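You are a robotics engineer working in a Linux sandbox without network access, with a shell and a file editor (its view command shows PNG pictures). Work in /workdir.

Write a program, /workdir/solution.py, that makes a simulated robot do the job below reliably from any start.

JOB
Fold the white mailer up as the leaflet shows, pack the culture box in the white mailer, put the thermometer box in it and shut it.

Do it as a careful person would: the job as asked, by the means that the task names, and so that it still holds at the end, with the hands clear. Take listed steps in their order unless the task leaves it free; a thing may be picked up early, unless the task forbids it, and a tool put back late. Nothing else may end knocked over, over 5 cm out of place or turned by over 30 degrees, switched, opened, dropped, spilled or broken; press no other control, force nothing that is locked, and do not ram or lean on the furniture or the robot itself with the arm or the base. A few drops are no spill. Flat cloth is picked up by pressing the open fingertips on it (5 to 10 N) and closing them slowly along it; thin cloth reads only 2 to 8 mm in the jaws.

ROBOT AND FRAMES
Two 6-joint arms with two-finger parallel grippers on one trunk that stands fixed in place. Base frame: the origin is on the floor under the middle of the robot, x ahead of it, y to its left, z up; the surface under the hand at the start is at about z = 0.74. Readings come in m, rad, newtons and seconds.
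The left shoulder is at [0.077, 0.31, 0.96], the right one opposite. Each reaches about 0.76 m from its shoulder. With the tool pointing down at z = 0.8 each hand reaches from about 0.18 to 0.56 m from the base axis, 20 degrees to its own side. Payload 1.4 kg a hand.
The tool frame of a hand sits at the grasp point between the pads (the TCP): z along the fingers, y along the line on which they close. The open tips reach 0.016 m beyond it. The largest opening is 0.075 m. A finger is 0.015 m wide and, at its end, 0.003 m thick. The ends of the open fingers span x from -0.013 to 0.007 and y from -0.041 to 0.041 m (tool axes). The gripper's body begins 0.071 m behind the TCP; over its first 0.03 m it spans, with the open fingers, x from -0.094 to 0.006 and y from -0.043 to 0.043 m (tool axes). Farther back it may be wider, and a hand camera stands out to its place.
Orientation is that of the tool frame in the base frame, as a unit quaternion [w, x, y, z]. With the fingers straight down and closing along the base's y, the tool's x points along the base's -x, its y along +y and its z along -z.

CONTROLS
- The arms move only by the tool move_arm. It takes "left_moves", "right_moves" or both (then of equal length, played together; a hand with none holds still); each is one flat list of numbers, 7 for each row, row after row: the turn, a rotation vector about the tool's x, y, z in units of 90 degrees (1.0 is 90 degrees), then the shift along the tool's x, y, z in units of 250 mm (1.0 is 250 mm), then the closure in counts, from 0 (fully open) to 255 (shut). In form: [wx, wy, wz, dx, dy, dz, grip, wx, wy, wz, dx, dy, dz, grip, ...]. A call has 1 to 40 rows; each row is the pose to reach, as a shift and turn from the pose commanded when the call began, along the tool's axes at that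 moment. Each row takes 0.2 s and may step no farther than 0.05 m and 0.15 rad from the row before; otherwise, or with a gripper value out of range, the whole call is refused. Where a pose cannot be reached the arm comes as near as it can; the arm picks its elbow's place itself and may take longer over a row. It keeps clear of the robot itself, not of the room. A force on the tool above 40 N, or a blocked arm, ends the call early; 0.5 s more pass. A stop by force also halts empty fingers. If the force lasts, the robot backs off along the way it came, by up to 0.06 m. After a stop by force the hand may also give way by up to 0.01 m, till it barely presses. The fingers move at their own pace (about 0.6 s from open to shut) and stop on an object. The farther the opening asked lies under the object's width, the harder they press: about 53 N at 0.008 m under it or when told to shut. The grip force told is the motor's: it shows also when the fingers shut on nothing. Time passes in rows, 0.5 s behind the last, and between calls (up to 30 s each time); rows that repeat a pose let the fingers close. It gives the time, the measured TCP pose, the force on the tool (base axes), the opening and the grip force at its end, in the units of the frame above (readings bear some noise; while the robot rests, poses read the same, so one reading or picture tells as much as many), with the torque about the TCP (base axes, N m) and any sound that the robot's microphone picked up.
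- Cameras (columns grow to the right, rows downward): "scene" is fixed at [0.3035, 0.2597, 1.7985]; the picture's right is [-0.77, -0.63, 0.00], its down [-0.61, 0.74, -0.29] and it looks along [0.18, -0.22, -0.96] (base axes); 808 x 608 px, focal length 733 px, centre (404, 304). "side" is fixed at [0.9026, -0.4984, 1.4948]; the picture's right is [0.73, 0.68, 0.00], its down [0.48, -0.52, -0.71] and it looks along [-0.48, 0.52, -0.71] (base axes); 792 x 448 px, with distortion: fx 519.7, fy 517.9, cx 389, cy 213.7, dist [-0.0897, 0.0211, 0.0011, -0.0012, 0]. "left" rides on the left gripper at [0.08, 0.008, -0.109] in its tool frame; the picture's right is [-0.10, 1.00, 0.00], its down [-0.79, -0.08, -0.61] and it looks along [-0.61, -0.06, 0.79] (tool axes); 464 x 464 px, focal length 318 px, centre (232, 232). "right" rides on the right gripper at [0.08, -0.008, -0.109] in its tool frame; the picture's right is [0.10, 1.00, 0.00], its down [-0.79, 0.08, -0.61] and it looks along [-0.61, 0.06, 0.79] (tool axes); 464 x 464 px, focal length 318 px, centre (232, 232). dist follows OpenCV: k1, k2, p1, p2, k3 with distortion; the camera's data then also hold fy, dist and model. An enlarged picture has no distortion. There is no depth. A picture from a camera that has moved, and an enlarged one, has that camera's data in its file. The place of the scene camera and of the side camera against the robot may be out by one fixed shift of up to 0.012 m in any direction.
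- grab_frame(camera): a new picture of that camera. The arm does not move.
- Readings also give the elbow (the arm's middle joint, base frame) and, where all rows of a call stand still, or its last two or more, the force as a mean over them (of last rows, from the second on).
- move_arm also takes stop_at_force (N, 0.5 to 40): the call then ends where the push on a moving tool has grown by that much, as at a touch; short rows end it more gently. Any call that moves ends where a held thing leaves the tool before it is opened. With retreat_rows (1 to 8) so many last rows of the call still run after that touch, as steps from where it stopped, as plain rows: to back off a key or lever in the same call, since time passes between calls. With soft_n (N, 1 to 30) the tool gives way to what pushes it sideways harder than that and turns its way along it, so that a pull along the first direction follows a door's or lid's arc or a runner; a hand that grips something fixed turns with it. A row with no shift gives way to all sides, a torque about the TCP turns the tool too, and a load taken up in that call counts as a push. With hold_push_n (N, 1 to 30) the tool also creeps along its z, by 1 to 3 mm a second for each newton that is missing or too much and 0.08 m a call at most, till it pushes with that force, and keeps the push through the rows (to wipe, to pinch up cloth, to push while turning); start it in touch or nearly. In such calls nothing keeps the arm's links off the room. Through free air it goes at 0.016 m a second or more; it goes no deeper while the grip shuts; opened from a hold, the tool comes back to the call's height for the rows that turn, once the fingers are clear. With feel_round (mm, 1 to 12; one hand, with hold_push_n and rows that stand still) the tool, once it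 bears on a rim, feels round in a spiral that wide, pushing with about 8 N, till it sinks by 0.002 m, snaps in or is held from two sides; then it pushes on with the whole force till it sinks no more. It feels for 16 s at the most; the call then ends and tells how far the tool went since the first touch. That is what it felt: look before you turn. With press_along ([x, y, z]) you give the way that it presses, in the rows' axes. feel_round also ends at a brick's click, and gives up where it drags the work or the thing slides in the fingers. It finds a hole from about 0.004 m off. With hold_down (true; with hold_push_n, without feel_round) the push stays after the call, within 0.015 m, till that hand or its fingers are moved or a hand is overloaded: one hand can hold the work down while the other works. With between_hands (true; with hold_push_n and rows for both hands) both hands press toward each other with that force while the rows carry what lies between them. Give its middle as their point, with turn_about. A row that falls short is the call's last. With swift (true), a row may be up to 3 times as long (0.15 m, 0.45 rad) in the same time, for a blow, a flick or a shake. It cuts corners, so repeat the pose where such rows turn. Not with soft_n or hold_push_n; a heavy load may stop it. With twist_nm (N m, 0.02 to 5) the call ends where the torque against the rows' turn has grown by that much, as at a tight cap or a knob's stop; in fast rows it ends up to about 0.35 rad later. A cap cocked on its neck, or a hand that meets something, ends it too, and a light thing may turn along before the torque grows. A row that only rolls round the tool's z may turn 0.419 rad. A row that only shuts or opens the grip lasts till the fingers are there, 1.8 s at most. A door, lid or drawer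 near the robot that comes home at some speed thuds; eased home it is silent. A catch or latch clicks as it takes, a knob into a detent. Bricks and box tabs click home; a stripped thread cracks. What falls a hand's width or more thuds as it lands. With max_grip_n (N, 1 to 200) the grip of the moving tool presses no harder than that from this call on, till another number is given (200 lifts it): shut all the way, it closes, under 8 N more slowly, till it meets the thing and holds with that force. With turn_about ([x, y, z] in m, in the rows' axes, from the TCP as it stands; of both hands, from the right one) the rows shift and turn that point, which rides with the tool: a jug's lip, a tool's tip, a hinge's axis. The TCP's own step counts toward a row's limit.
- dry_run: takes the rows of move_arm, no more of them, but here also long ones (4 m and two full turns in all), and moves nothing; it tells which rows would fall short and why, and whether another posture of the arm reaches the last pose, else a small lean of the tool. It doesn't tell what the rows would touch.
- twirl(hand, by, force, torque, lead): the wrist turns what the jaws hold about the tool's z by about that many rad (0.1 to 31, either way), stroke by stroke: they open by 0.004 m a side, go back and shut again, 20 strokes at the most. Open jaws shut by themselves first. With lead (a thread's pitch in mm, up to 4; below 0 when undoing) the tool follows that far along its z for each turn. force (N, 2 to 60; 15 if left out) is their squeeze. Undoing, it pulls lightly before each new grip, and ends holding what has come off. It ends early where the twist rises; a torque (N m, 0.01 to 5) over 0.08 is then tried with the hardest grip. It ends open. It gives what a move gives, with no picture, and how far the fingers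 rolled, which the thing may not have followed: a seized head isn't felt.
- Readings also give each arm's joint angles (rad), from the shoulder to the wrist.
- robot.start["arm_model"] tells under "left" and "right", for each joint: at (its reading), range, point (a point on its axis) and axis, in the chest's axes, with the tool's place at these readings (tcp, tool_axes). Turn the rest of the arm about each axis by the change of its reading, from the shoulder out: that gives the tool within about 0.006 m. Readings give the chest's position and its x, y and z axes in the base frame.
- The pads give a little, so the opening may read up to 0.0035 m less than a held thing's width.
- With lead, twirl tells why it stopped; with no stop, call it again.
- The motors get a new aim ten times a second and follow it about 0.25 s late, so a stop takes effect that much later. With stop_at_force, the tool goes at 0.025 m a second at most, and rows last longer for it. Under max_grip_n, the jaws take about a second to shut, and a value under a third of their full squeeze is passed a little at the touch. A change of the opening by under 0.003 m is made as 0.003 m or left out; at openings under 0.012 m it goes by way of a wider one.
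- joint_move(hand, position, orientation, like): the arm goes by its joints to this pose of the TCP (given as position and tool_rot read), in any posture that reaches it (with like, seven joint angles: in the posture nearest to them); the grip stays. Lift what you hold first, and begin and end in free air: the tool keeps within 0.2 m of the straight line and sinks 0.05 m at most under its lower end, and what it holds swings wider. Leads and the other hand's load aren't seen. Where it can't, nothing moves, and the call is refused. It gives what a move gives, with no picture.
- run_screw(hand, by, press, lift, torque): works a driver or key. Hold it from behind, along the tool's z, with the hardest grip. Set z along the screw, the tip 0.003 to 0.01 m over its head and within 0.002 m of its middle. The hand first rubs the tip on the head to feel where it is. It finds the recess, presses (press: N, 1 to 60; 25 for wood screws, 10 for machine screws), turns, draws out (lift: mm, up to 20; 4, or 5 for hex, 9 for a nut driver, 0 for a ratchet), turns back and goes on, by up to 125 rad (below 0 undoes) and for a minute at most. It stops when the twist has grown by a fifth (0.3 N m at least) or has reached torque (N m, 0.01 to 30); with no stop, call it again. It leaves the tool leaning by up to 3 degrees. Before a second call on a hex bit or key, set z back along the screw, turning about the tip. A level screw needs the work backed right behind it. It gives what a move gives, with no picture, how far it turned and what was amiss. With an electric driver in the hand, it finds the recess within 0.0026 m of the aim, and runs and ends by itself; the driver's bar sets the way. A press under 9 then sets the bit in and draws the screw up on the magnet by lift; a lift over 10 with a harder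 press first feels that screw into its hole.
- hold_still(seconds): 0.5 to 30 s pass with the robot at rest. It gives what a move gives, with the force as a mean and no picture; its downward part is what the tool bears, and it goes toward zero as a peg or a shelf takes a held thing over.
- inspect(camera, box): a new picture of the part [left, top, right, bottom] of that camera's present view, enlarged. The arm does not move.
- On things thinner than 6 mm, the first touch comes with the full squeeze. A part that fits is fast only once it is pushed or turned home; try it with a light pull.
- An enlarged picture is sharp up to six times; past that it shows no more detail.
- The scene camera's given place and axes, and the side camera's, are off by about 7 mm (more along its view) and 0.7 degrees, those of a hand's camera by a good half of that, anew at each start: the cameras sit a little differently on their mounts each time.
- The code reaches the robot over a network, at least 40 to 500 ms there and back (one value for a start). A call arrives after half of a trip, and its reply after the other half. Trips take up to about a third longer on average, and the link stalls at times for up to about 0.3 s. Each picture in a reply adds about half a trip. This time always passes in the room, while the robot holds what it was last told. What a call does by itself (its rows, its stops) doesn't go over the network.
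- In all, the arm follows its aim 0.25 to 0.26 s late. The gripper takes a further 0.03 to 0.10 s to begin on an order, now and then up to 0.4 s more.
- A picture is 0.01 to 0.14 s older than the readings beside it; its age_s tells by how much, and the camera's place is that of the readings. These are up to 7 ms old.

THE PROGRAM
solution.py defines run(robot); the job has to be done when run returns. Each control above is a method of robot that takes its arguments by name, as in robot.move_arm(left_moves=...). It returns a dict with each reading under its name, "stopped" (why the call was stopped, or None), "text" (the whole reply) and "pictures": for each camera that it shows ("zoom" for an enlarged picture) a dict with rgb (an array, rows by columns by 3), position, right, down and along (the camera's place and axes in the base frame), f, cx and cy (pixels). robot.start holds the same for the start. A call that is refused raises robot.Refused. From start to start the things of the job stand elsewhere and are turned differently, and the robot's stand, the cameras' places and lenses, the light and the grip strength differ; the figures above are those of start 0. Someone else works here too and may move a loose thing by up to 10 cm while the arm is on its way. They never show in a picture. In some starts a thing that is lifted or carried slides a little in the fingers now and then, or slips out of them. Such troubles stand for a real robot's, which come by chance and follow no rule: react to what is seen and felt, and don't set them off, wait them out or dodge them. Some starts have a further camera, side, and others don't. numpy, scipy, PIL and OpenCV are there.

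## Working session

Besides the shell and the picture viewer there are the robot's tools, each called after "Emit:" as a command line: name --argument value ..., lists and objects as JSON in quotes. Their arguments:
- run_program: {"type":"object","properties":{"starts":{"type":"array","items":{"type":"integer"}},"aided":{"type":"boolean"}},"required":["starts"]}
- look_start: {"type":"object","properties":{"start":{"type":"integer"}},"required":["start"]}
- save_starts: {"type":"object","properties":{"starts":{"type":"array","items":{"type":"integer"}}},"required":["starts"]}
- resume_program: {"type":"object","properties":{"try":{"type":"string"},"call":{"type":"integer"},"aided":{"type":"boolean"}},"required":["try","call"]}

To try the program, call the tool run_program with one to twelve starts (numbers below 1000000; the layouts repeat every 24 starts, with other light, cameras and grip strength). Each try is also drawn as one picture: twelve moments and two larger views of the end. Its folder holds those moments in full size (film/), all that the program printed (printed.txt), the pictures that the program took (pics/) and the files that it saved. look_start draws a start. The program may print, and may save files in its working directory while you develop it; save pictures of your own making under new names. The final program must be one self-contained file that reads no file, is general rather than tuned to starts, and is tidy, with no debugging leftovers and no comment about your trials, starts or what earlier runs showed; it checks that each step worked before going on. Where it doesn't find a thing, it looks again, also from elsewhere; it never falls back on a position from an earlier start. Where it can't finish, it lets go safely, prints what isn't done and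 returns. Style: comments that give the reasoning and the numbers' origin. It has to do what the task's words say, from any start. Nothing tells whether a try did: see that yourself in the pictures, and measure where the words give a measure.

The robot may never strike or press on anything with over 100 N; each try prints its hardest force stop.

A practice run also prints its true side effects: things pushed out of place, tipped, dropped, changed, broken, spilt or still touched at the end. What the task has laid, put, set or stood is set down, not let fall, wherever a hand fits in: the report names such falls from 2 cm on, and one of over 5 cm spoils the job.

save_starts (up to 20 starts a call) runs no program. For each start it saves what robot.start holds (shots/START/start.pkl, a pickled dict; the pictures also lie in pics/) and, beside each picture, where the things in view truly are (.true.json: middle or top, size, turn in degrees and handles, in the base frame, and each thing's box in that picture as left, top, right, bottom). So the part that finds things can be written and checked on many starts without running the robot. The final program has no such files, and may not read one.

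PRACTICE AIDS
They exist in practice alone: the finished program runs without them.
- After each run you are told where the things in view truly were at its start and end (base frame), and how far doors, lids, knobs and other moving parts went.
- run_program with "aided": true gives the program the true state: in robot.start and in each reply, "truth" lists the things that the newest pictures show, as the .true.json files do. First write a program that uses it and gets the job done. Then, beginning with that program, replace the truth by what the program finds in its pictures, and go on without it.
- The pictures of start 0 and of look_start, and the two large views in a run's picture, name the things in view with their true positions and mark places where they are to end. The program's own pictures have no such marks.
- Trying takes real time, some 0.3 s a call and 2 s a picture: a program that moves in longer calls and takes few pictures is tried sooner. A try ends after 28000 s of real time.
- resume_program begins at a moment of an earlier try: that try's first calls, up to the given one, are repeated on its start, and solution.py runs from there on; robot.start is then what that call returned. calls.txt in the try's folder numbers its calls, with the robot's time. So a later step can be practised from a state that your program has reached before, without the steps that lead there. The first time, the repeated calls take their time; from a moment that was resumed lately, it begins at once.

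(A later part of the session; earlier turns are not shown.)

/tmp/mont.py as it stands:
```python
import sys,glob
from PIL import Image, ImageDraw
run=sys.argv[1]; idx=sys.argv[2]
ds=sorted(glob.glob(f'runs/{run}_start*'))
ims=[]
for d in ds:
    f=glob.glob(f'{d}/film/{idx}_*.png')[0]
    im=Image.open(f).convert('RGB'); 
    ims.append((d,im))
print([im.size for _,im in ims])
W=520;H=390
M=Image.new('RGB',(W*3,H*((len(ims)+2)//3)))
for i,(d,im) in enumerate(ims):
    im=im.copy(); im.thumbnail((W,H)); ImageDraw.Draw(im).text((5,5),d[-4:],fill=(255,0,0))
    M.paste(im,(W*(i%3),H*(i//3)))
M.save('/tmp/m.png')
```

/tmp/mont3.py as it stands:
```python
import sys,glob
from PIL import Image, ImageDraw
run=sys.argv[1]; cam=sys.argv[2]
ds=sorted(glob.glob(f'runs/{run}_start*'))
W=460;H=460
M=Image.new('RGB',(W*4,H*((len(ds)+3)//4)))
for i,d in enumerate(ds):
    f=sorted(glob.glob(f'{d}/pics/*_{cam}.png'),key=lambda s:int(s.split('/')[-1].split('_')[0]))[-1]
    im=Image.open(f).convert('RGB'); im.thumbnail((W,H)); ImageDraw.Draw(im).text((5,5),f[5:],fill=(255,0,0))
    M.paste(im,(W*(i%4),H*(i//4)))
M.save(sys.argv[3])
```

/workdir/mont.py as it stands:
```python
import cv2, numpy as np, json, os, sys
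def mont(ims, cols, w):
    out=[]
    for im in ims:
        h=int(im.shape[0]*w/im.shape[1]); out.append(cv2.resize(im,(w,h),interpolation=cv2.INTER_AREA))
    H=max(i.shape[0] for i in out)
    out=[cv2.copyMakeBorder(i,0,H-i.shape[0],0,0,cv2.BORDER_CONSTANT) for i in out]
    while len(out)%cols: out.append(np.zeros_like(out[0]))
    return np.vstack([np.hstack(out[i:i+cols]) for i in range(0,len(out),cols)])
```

```bash
cd /workdir && python /tmp/mont3.py 115 zoom /tmp/m2.png; python /tmp/mont.py 115 11; cmp solution.py bak/solution_114.py && cmp solution.py runs/115_start2023/solution.py && echo same; grep -n -i -E "open\(|truth|pickle|np\.load|imwrite|\.save\(|start [0-9]|trial|debug|TODO" solution.py | head; grep -il -E "thud|slip|left the" runs/11[45]_start*/calls.txt runs/11[45]_start*/printed.txt | head; cat runs/11[45]_start*/printed.txt | sort | uniq -c
```

```text
[(640, 400), (640, 400), (640, 400), (640, 400), (640, 400), (640, 400), (640, 400), (640, 400), (640, 400), (640, 400), (640, 400), (640, 400)]
same
     24 The mailer is folded, packed and shut.
      1 While lifting the lid: the wing's crease has not broken
      1 While moving the culture box aside: a finger has come down on the culture box
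      3 While raising the front wall: the front wall's crease has not broken
```

View /tmp/m2.png

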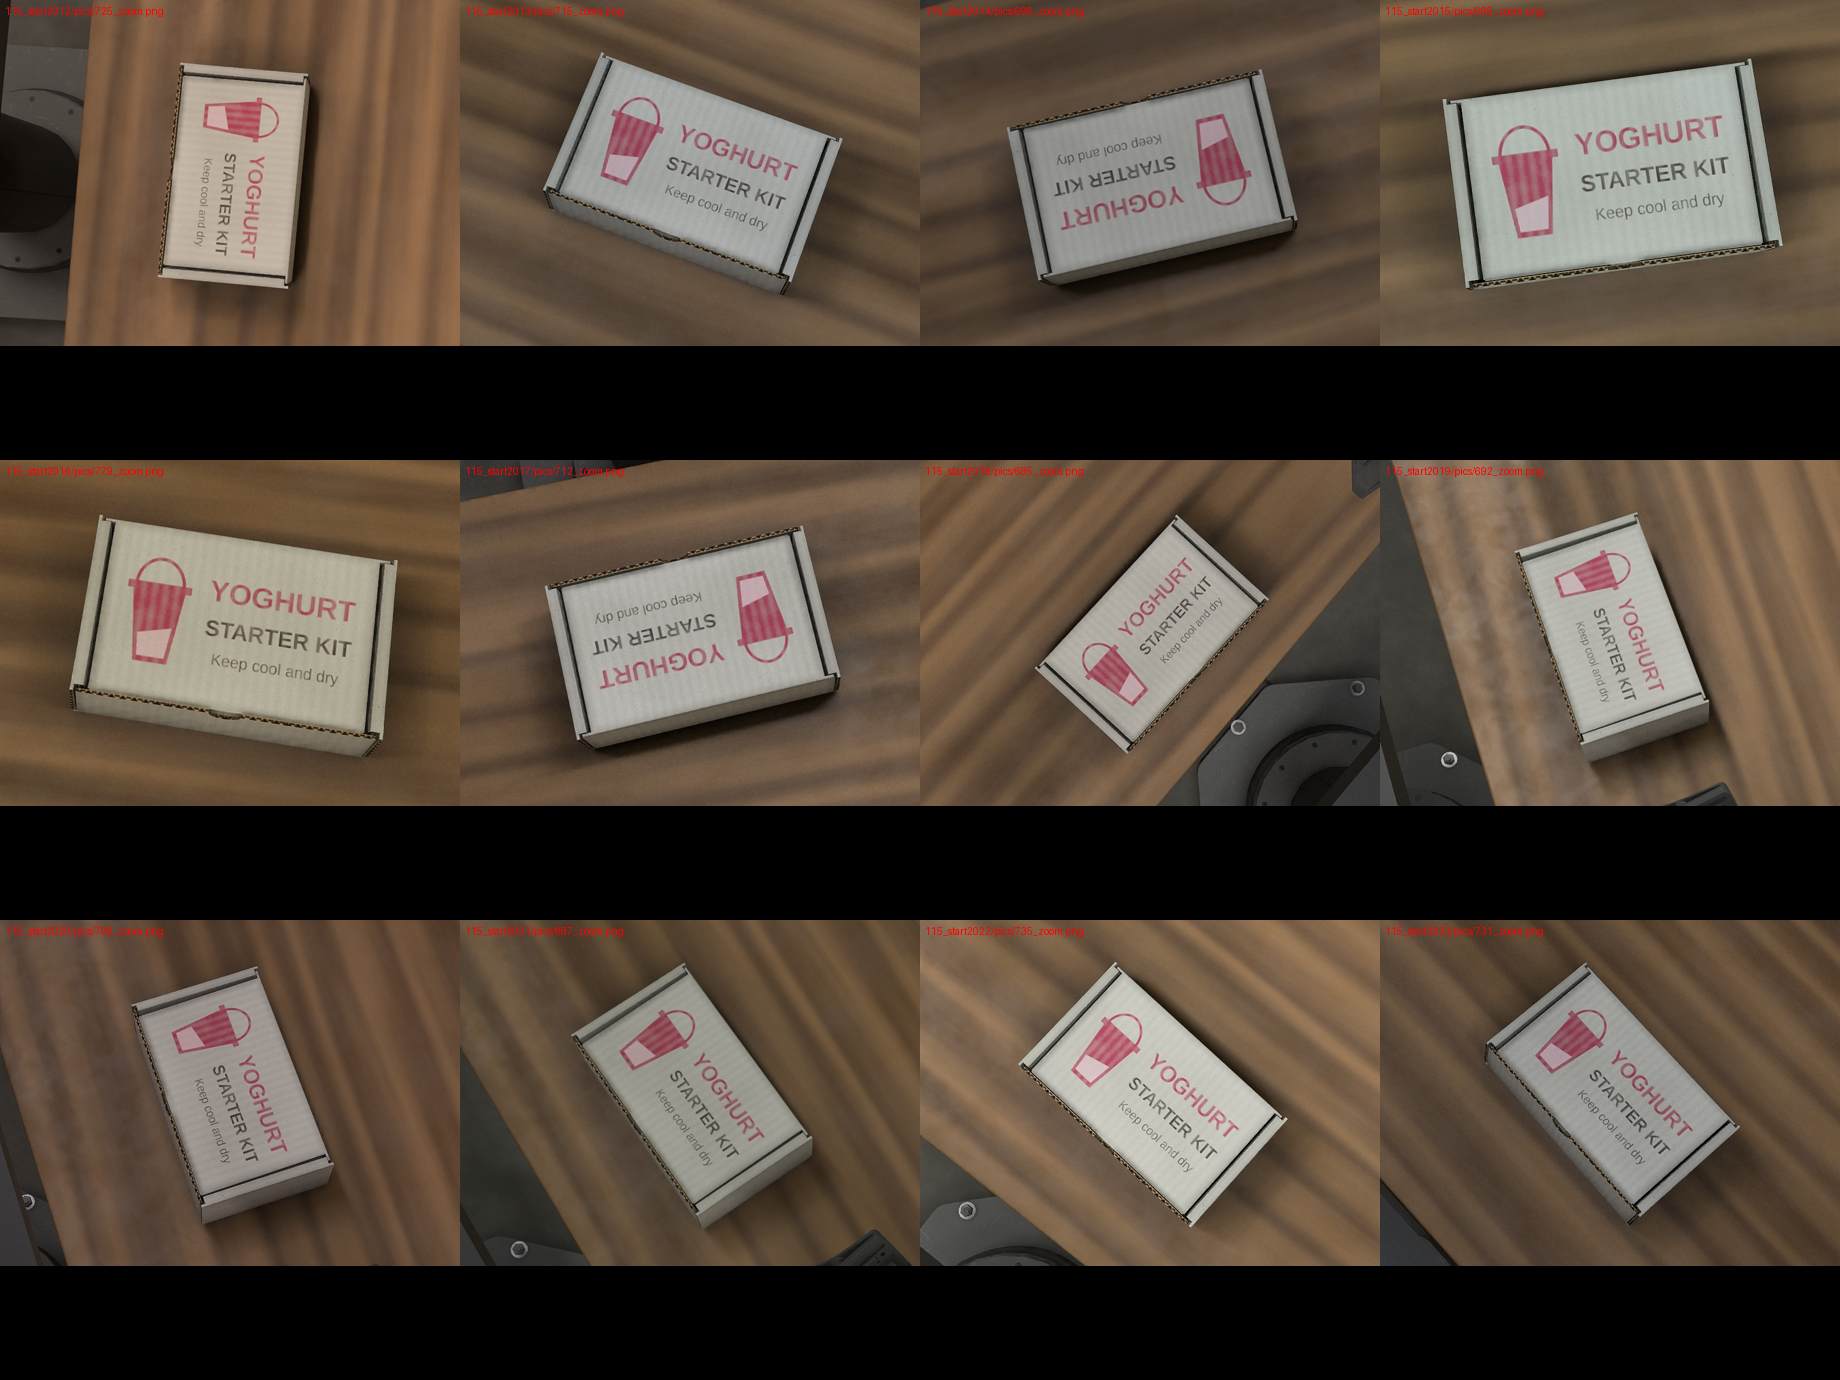

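View /tmp/m.png

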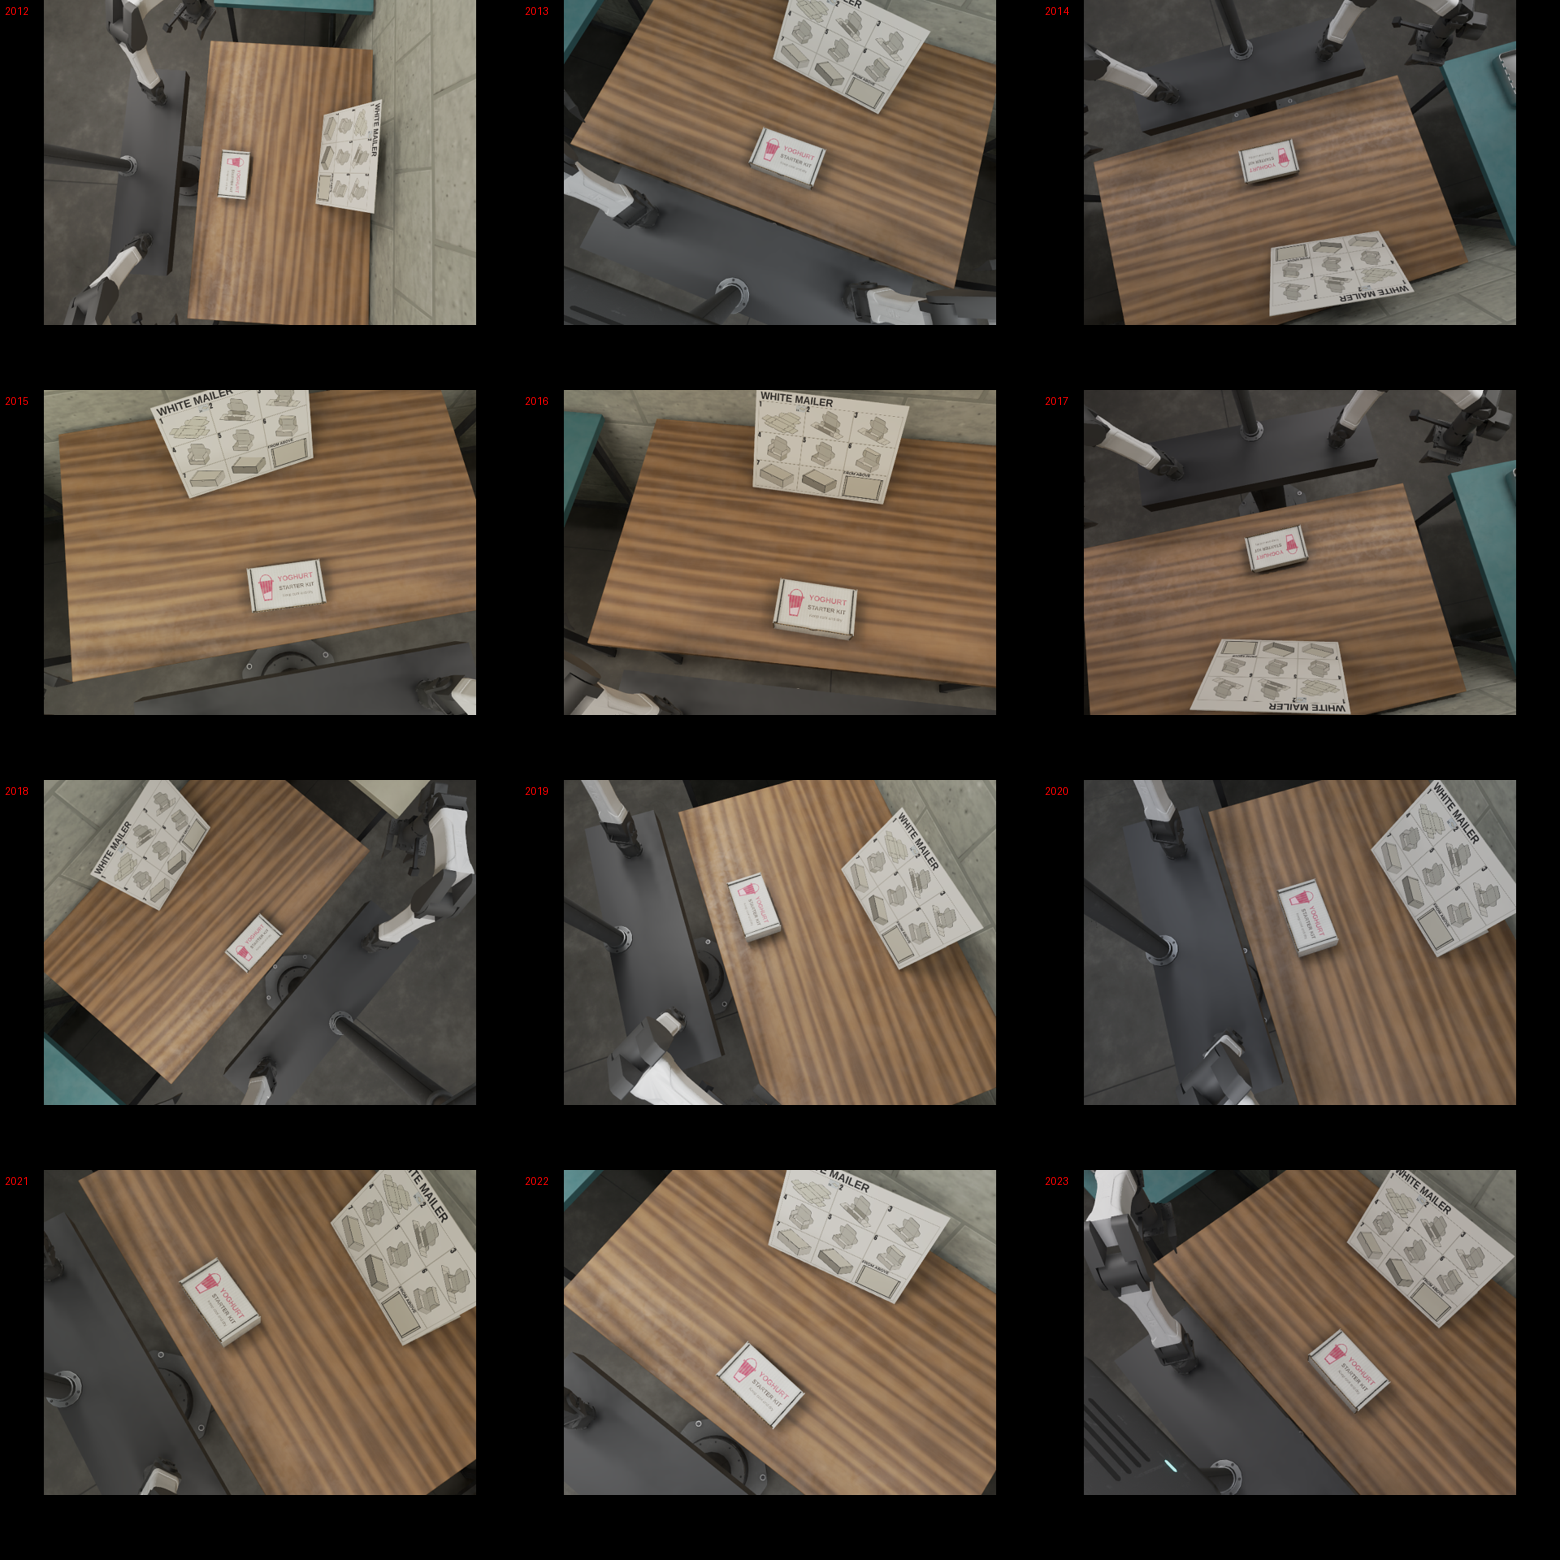

